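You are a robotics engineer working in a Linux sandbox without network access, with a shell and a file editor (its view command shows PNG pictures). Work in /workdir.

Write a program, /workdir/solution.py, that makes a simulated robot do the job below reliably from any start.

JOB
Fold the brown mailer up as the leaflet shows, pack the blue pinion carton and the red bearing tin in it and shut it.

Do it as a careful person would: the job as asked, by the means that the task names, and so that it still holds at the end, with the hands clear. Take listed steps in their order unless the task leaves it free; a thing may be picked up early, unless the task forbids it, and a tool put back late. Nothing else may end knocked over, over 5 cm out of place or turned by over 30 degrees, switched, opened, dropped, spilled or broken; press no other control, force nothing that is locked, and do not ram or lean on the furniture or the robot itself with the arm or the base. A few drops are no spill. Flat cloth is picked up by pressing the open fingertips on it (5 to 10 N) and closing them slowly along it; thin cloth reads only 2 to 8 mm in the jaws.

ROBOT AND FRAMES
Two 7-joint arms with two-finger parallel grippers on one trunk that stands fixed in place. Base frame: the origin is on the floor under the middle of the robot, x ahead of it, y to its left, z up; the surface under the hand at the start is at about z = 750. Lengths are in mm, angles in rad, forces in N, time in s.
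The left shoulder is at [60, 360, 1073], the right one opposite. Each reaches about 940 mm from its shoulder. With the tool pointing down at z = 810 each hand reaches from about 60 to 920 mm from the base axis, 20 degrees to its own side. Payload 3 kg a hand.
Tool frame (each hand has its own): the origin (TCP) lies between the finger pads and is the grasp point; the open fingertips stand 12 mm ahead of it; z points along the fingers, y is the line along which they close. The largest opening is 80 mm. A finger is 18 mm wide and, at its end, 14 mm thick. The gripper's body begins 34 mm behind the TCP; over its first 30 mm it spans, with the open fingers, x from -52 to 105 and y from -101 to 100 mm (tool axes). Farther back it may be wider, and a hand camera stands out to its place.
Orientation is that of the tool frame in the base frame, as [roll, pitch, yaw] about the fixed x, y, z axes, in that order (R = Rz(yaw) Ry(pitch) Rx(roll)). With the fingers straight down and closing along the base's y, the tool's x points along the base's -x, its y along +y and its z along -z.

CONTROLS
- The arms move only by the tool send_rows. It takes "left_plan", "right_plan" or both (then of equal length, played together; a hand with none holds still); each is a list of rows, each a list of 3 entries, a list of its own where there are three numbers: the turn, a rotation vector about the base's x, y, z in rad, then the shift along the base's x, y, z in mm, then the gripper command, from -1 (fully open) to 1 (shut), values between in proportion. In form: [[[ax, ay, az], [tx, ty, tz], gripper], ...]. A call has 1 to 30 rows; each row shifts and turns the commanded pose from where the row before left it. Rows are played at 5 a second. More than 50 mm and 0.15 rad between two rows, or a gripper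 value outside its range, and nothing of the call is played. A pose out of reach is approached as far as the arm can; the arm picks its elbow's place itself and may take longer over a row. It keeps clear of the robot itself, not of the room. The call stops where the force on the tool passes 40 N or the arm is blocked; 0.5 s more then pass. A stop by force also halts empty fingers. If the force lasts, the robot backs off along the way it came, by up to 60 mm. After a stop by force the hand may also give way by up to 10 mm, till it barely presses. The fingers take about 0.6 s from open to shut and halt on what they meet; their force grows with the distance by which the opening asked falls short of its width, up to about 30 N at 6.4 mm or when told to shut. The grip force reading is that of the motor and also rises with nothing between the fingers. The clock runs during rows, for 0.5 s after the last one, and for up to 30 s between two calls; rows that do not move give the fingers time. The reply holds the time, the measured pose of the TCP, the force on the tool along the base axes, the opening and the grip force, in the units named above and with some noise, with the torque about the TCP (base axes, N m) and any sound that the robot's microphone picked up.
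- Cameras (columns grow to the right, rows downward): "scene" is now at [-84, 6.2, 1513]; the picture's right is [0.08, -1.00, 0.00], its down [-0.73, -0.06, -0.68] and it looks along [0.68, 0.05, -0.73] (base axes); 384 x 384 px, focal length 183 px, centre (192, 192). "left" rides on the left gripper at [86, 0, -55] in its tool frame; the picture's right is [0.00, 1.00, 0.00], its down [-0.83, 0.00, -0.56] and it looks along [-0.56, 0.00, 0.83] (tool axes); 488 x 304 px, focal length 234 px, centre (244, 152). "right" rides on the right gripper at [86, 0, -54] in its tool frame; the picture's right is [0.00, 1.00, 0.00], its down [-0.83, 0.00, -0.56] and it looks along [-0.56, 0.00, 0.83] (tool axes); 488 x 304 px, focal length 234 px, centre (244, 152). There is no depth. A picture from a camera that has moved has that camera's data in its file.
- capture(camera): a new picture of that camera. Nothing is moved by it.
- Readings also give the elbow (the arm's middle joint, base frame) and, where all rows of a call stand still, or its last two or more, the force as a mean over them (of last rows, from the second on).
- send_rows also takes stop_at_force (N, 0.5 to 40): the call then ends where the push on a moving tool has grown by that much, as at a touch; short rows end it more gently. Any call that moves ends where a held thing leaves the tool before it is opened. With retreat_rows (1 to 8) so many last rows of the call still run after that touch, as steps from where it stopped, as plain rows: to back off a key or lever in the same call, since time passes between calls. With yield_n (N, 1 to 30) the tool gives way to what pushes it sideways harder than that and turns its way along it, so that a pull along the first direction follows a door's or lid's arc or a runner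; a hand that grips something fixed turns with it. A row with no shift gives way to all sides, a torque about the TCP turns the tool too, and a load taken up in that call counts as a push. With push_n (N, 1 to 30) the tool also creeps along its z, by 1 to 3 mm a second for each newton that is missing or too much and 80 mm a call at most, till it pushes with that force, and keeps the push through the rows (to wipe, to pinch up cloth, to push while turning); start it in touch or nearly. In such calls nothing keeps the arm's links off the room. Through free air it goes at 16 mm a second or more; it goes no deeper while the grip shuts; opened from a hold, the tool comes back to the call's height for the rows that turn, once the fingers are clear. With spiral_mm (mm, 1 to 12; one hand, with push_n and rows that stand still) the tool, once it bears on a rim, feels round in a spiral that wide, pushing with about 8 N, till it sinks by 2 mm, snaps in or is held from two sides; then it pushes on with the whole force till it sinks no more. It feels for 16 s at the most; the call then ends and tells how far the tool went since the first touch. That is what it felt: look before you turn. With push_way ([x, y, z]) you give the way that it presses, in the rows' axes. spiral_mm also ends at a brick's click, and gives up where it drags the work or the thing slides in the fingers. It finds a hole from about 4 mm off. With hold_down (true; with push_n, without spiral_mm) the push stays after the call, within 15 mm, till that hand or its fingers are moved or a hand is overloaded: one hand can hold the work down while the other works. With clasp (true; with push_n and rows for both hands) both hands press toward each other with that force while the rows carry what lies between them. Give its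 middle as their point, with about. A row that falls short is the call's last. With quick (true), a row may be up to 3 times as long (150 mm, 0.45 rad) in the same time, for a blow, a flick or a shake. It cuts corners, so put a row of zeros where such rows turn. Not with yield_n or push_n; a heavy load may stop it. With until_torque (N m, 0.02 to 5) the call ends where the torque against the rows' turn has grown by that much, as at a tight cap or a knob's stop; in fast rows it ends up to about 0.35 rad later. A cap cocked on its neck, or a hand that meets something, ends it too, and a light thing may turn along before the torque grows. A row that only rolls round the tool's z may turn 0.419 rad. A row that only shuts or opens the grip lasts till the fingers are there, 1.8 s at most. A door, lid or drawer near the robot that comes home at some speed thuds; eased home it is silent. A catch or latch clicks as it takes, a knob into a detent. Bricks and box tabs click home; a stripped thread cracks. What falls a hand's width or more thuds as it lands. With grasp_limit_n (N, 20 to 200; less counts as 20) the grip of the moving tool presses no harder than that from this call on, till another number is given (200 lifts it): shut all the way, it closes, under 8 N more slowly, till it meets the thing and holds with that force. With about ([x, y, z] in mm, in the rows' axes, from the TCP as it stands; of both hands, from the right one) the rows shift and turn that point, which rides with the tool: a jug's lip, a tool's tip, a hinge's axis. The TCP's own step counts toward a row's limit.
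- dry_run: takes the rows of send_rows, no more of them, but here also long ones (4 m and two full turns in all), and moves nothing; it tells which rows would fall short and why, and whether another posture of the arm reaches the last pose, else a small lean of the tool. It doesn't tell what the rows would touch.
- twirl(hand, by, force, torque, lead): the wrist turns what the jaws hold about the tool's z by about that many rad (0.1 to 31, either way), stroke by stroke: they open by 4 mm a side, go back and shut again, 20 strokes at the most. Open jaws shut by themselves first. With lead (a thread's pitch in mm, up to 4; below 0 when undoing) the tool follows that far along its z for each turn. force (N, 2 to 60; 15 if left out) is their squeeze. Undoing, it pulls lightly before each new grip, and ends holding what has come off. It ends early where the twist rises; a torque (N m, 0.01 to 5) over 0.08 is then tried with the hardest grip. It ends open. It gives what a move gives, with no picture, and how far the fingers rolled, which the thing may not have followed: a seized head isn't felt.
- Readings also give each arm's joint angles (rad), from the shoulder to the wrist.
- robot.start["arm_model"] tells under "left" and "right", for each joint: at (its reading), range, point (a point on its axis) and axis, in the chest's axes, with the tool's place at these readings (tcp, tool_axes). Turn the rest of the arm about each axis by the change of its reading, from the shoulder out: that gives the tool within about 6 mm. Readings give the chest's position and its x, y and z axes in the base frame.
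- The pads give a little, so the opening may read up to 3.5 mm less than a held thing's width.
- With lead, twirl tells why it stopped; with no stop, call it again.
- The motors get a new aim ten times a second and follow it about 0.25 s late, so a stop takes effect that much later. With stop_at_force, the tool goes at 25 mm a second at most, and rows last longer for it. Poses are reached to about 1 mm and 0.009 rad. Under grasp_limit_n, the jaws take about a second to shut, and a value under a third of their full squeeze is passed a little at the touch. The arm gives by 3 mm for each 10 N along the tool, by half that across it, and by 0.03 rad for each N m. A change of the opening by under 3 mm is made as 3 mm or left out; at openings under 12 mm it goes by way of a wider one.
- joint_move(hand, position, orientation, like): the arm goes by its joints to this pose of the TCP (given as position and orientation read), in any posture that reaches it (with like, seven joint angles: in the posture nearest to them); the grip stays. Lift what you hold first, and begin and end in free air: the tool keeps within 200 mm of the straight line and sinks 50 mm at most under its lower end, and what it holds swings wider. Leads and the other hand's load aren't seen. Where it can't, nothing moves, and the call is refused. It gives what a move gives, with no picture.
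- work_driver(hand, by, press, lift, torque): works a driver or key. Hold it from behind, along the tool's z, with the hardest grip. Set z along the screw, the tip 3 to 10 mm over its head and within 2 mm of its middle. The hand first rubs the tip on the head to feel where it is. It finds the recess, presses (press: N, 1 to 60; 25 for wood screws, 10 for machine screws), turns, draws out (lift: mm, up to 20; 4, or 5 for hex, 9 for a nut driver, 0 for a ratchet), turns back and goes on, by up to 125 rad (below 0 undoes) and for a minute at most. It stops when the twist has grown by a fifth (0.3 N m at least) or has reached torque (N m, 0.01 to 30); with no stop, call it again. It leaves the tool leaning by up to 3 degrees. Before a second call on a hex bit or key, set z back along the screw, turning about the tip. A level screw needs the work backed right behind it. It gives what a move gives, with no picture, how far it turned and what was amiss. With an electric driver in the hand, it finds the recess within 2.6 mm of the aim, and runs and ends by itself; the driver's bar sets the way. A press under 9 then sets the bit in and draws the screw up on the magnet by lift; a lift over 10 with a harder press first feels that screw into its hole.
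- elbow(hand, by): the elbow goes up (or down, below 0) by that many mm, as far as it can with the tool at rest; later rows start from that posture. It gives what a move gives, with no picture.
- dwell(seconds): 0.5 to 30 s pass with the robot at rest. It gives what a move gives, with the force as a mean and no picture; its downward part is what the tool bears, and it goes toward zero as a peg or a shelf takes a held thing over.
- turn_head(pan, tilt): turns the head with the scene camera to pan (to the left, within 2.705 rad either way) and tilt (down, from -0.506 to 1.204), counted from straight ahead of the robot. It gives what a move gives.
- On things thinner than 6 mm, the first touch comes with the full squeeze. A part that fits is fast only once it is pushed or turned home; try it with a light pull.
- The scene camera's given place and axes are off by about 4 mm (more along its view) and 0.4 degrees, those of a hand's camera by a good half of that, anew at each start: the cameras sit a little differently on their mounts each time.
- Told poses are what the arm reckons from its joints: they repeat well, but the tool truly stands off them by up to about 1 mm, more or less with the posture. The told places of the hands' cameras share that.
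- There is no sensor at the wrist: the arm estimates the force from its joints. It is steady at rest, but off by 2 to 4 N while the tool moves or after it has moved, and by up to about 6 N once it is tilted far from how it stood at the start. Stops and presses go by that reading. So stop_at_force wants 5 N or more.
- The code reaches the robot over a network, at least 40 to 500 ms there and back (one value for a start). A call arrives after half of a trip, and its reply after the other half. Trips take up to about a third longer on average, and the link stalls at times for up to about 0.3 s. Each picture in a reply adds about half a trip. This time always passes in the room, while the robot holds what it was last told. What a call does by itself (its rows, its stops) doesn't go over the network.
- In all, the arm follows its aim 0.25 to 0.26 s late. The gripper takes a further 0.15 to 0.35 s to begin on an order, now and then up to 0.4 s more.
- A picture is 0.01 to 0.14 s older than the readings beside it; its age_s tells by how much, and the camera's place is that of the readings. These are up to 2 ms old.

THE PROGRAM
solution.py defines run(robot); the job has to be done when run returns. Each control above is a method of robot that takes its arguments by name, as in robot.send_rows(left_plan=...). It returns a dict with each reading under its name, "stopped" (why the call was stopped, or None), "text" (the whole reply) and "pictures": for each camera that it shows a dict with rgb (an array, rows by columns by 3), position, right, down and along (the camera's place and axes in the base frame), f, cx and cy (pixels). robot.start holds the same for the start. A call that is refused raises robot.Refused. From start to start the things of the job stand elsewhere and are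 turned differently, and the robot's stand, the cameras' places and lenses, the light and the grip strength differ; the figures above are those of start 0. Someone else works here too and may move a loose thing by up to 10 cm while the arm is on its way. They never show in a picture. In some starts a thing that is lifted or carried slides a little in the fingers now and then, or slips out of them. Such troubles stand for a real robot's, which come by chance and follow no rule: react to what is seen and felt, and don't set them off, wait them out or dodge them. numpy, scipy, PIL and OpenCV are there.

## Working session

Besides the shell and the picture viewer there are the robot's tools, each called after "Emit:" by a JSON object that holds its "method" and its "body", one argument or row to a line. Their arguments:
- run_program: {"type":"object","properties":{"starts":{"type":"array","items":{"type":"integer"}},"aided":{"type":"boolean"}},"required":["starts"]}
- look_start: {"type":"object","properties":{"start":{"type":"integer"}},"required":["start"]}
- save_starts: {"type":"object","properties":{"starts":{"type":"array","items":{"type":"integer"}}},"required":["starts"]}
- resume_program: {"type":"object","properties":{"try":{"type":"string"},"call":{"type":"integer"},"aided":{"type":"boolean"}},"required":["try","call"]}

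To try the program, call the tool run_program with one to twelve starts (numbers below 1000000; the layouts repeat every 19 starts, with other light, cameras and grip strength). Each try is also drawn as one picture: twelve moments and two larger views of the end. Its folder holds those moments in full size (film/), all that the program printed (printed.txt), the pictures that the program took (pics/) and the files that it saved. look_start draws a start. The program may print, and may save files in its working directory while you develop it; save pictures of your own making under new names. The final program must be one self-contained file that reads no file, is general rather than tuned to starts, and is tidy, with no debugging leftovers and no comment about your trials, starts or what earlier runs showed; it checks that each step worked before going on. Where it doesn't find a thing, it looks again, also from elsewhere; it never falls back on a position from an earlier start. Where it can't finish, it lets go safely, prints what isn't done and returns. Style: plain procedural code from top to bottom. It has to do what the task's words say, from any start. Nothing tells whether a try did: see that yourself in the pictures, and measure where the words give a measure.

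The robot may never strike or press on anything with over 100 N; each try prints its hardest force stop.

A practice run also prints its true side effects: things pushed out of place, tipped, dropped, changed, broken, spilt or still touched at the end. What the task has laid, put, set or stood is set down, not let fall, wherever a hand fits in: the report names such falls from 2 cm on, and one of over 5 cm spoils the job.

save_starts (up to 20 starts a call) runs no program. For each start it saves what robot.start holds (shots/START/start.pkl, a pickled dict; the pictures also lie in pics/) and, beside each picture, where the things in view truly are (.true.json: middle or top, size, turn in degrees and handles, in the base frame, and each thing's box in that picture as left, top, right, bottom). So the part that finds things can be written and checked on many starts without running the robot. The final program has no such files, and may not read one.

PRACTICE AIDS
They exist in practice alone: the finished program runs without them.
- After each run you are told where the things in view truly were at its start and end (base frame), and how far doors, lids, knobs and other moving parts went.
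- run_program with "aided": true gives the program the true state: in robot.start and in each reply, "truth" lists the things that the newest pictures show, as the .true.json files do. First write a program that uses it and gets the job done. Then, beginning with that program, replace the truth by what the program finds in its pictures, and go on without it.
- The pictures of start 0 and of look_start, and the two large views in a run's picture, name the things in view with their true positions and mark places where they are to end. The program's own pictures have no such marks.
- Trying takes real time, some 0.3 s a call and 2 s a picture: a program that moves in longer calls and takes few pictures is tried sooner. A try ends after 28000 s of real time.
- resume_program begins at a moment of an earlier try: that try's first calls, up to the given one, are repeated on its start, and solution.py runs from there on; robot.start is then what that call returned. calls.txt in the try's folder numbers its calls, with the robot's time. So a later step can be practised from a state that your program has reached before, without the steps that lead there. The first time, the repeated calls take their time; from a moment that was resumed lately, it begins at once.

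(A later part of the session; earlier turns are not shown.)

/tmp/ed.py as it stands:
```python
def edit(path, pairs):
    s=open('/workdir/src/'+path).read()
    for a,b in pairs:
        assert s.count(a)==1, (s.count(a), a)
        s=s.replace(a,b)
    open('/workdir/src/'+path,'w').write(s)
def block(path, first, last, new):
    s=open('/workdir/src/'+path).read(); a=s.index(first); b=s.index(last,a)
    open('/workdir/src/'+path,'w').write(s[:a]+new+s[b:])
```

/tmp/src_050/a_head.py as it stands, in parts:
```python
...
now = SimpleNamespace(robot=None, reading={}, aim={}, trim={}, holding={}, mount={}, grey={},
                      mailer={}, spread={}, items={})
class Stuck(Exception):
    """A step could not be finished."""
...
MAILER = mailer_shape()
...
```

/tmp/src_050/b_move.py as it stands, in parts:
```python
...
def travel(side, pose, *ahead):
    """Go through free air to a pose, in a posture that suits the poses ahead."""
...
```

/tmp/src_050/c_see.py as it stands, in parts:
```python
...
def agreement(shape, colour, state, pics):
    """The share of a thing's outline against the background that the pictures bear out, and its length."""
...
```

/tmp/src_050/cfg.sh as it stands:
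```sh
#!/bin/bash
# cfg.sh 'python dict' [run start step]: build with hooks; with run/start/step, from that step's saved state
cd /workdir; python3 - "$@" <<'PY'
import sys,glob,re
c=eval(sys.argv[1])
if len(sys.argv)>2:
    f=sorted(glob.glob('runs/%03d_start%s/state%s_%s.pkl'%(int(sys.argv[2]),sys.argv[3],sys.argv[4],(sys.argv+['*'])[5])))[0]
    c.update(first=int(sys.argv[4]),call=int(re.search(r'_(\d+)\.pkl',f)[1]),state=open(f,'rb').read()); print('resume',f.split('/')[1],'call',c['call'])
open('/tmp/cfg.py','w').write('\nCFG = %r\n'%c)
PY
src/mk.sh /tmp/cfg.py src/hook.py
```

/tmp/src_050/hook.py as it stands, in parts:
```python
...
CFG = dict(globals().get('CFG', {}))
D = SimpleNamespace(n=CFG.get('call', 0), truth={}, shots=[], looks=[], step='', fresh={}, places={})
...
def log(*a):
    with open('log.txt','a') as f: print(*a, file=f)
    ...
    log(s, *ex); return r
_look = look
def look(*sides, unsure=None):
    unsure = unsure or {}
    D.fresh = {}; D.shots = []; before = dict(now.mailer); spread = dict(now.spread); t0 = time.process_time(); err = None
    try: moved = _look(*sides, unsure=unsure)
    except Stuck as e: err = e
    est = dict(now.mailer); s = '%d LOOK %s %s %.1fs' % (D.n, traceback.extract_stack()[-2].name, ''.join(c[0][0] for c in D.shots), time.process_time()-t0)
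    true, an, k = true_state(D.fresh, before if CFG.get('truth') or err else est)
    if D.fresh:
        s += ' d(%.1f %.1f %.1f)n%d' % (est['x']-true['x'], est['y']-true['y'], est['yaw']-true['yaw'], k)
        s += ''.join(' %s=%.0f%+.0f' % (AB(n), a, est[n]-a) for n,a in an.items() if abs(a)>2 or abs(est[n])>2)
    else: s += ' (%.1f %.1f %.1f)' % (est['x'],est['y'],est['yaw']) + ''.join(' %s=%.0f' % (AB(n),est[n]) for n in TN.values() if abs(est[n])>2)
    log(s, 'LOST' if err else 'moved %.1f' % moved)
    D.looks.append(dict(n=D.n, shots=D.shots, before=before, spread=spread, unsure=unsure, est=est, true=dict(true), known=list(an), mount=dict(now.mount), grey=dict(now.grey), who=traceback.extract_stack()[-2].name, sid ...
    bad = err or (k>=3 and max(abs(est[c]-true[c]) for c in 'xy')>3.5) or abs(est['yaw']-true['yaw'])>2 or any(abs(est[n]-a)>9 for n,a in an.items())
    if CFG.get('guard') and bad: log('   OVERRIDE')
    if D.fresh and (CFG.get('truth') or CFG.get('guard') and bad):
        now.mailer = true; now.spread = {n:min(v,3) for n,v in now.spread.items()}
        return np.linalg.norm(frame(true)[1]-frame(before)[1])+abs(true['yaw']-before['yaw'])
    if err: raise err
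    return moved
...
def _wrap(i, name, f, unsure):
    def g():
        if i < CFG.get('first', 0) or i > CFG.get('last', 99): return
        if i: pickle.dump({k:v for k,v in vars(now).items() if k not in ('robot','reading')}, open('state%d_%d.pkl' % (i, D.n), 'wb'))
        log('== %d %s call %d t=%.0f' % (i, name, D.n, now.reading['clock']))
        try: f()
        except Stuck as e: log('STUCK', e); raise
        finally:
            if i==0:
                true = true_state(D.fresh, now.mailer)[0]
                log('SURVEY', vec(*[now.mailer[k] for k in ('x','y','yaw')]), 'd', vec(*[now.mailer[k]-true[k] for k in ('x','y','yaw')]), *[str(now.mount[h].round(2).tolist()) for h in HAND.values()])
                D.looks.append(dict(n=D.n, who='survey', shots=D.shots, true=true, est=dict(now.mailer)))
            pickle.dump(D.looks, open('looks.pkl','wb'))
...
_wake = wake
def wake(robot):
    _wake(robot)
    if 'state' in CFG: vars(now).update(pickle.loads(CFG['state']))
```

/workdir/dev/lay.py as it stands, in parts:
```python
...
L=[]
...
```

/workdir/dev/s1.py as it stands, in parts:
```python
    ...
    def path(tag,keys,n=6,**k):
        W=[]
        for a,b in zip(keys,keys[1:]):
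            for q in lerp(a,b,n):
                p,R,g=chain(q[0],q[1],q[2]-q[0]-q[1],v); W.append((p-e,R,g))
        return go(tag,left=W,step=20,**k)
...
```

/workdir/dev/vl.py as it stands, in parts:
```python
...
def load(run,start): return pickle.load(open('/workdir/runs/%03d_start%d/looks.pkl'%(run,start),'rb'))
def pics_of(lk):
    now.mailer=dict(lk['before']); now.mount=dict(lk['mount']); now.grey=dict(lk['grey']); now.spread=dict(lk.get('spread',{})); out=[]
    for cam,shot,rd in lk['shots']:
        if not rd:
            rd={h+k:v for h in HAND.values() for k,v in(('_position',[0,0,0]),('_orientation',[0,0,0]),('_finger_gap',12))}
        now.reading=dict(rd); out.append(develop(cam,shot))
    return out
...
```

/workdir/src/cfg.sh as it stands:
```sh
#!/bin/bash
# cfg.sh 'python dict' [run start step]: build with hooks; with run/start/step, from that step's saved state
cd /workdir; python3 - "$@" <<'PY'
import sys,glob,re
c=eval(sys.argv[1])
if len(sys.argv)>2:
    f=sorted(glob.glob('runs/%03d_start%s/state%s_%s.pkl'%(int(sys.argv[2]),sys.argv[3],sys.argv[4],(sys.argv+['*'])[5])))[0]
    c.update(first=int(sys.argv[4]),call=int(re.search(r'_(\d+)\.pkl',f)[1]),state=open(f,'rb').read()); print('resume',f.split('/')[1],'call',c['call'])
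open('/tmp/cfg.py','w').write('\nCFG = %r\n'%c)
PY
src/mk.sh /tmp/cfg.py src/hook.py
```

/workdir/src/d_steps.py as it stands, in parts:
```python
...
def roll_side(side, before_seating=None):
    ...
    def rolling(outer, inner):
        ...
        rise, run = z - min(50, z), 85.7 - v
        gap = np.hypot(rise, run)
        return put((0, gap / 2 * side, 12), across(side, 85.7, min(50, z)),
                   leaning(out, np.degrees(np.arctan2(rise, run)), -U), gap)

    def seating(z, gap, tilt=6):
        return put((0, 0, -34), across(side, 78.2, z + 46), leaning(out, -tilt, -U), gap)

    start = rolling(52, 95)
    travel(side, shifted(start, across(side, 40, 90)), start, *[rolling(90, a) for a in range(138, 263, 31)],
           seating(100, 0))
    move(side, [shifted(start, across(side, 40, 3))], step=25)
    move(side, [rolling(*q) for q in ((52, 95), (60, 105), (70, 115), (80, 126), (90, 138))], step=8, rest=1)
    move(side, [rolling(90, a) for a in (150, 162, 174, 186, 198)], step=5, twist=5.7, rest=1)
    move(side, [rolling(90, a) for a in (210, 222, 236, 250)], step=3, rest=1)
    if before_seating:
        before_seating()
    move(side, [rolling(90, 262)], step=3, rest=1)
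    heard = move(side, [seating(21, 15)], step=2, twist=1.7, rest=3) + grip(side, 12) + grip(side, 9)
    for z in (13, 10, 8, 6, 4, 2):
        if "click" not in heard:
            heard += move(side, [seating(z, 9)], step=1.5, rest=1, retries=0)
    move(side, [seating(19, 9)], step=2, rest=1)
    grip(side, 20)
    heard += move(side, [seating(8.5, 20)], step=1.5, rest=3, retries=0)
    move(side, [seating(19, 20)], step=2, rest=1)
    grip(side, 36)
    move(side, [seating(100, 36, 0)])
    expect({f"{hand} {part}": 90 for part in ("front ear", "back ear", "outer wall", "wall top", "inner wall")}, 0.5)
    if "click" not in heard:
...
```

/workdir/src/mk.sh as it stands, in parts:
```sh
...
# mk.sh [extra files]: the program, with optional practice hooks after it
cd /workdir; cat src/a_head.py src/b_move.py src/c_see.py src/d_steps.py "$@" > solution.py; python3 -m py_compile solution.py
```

```bash
cd /workdir; K=4 S=1.4 python3 dev/vl.py 51:113:124; cat > /tmp/a1.py <<'E'
import sys; sys.path.insert(0,'/workdir/dev')
from vl import *
import glob,collections
S=collections.defaultdict(list)
for d in sorted(glob.glob('runs/051_start*')+glob.glob('runs/049_start*')):
    cnt=collections.Counter()
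    for lk in pickle.load(open(d+'/looks.pkl','rb')):
        if 'unsure' not in lk: continue
        cnt[lk['who']]+=1
        pics=pics_of(lk)[:len(lk['sides'])]
        sh,n=agreement(MAILER,'brown',lk['est'],pics)
        S[lk['who'],cnt[lk['who']]].append((sh,n))
for k,v in S.items():
    v=np.array(v); print(k,len(v),'share min %.2f med %.2f  n min %d'%(v[:,0].min(),np.median(v[:,0]),v[:,1].min()))
E
python3 /tmp/a1.py
```

```text
('fold_front', 1) 18 share min 0.89 med 1.00  n min 161
('hold_floor', 1) 18 share min 0.90 med 1.00  n min 161
('fold_front', 2) 18 share min 0.93 med 1.00  n min 148
('fold_front', 3) 18 share min 0.97 med 0.99  n min 518
('slide', 1) 18 share min 0.95 med 0.99  n min 222
('approach', 1) 18 share min 0.95 med 0.98  n min 223
('slide', 2) 18 share min 0.99 med 1.00  n min 201
('slide', 3) 18 share min 1.00 med 1.00  n min 205
('fold_back', 1) 18 share min 0.87 med 0.94  n min 190
('hold_floor', 2) 18 share min 0.99 med 1.00  n min 159
('lift_lid', 1) 18 share min 0.93 med 0.99  n min 115
('lift_lid', 2) 18 share min 0.27 med 0.84  n min 133
('fold_back', 2) 18 share min 0.83 med 0.96  n min 178
('approach', 2) 18 share min 0.92 med 0.97  n min 282
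('fold_ears', 1) 18 share min 0.93 med 0.98  n min 232
('fold_ears', 2) 18 share min 0.91 med 0.96  n min 272
('approach', 3) 18 share min 0.89 med 0.97  n min 274
('fold_ears', 3) 18 share min 0.89 med 0.97  n min 224
('fold_ears', 4) 18 share min 0.91 med 0.95  n min 257
('crease_inner', 1) 18 share min 0.98 med 1.00  n min 114
('crease_inner', 2) 18 share min 0.92 med 0.99  n min 163
('raise_side', 1) 18 share min 0.91 med 0.96  n min 191
('fold_left_side', 1) 18 share min 0.93 med 0.97  n min 555
('fold_left_side', 2) 18 share min 0.90 med 0.99  n min 261
('approach', 4) 18 share min 0.95 med 0.99  n min 267
('crease_inner', 3) 18 share min 0.89 med 0.99  n min 102
('crease_inner', 4) 18 share min 0.91 med 0.99  n min 129
('raise_side', 2) 18 share min 0.87 med 0.93  n min 110
('fold_right_side', 1) 18 share min 0.92 med 0.97  n min 426
('pack', 1) 18 share min 0.84 med 0.96  n min 470
('slide', 4) 2 share min 0.89 med 0.94  n min 235
('approach', 5) 18 share min 0.89 med 0.99  n min 209
('slide', 5) 2 share min 0.90 med 0.94  n min 155
('slide', 6) 2 share min 0.91 med 0.94  n min 150
('pack', 2) 18 share min 0.84 med 0.95  n min 471
('fold_lid_flaps', 1) 18 share min 0.92 med 0.99  n min 211
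('approach', 6) 2 share min 0.98 med 0.99  n min 211
('fold_lid_flaps', 2) 18 share min 0.87 med 0.98  n min 133
('fold_wing', 1) 18 share min 0.92 med 0.96  n min 207
('fold_wing', 2) 18 share min 0.87 med 0.98  n min 134
('fold_wing', 3) 18 share min 0.79 med 0.99  n min 200
('fold_wing', 4) 18 share min 0.87 med 0.99  n min 115
('fold_lid_flaps', 3) 10 share min 0.96 med 0.97  n min 552
('shut_lid', 1) 18 share min 0.96 med 0.99  n min 445
('pack', 3) 1 share min 0.96 med 0.96  n min 478
('take_stock', 1) 2 share min 0.96 med 0.98  n min 514
('shut_lid', 2) 1 share min 1.00 med 1.00  n min 488
('take_stock', 2) 1 share min 1.00 med 1.00  n min 504
('shut_lid', 3) 1 share min 0.97 med 0.97  n min 490
('see_open_lid', 1) 8 share min 0.94 med 0.97  n min 501
('see_open_lid', 2) 1 share min 0.98 med 0.98  n min 576
('hold_floor', 3) 1 share min 0.94 med 0.94  n min 144
('fold_back', 3) 1 share min 0.93 med 0.93  n min 295
```

View /tmp/v.png

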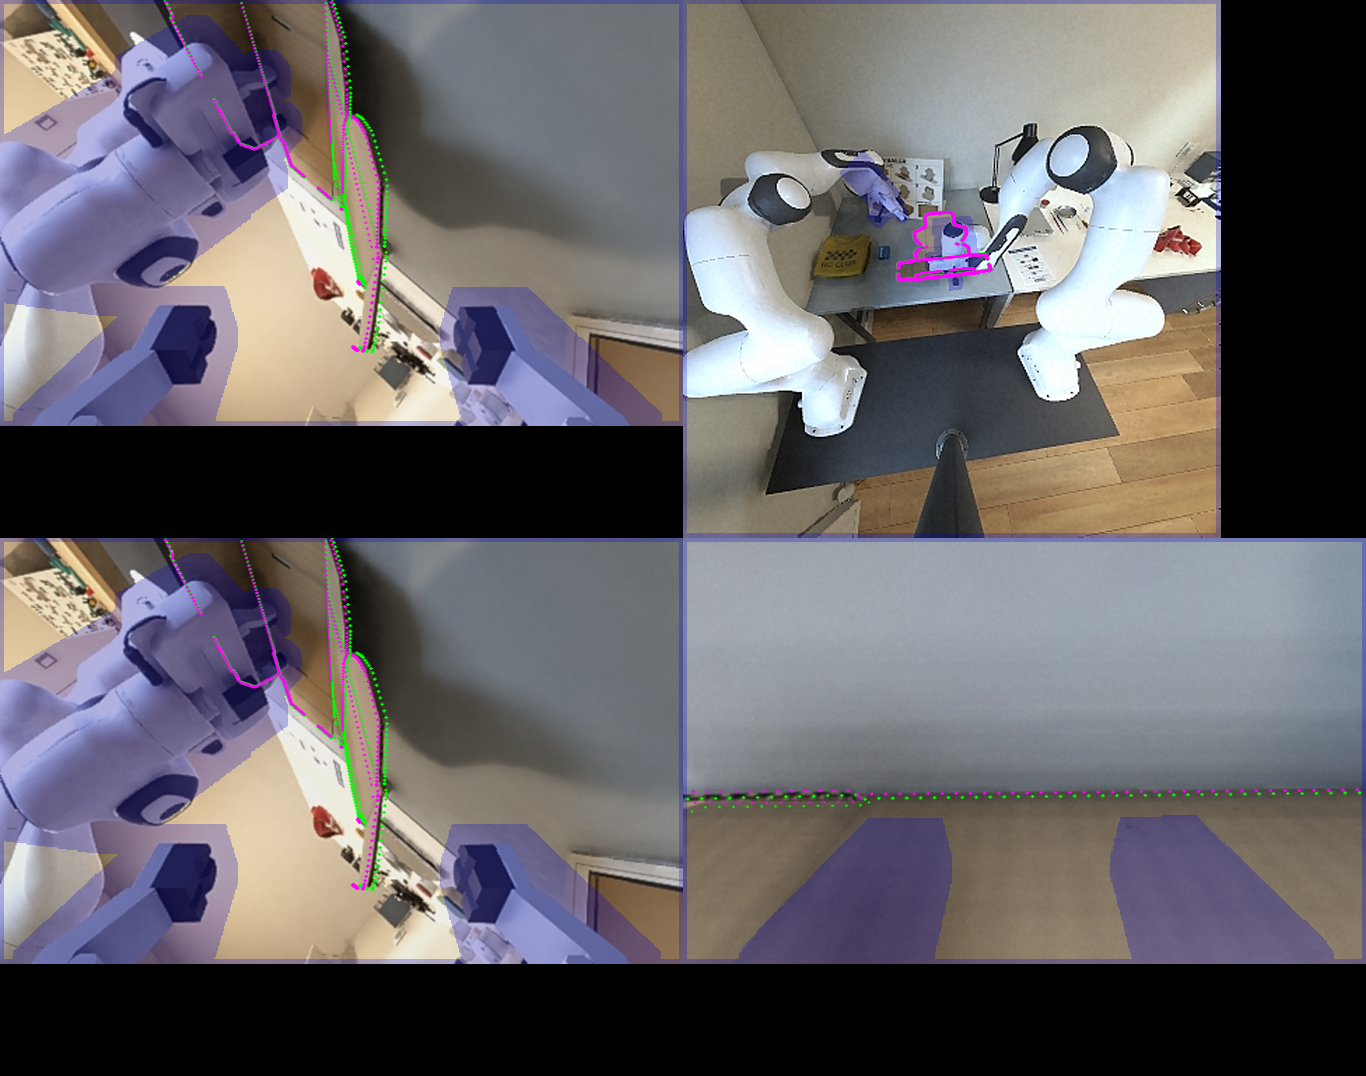

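```bash
cd /workdir; python3 - <<'E'
exec(open('/tmp/ed.py').read())
edit('d_steps.py',[("""    start = rolling(52, 95)
    travel(side,""","""    stands = now.mailer[hand + " outer wall"] > 80
    start = rolling(52, 95)
    travel(side,"""),
("""    if "click" not in heard:
        raise Stuck(f"the {hand} inner""","""    if "click" not in heard and not stands:
        raise Stuck(f"the {hand} inner""")])
edit('hook.py',[("""    unsure = unsure or {}
    D.fresh = {}; D.shots = []; before""","""    unsure = unsure or {}
    D.k += 1
    if D.attempt==1 and D.inject is not None and D.step in NLOOK and D.k-1==D.inject%NLOOK[D.step]: log('INJECT look', D.k); raise Stuck('injected')
    D.fresh = {}; D.shots = []; before"""),
("""_look = look
""","""_look = look
NLOOK = {1:4,2:4,3:5,4:3,5:3,6:5,7:5,8:1,9:1,10:8,11:1}; D.k = 0; D.attempt = 0; D.inject = None
"""),
("""        try: f()
""","""        D.attempt = D.attempt+1 if D.step==i else 1; D.step = i; D.k = 0
        try: f()
"""),
("""    _wake(robot)
""","""    _wake(robot)
    for t in robot.start.get('truth',[]):
        for (x,y),k in CFG.get('inject',{}).items():
            if t['name']=='brown mailer' and abs(t['centre'][0]-x)+abs(t['centre'][1]-y)<3: D.inject = k
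""")])
E
python3 - <<'E'
import sys; sys.path.insert(0,'/workdir/dev')
from lay import L
c={tuple(round(float(v)) for v in L[s%19]['brown mailer']['centre'][:2]):i for i,s in enumerate(range(118,126))}
open('/tmp/inj.txt','w').write(repr({'inject':c})); print(c)
E
src/cfg.sh "$(cat /tmp/inj.txt)"
```

```text
{(456, 66): 0, (434, -8): 1, (526, -29): 2, (375, 25): 3, (544, 1): 4, (551, 0): 5, (470, 17): 6, (567, -16): 7}
```

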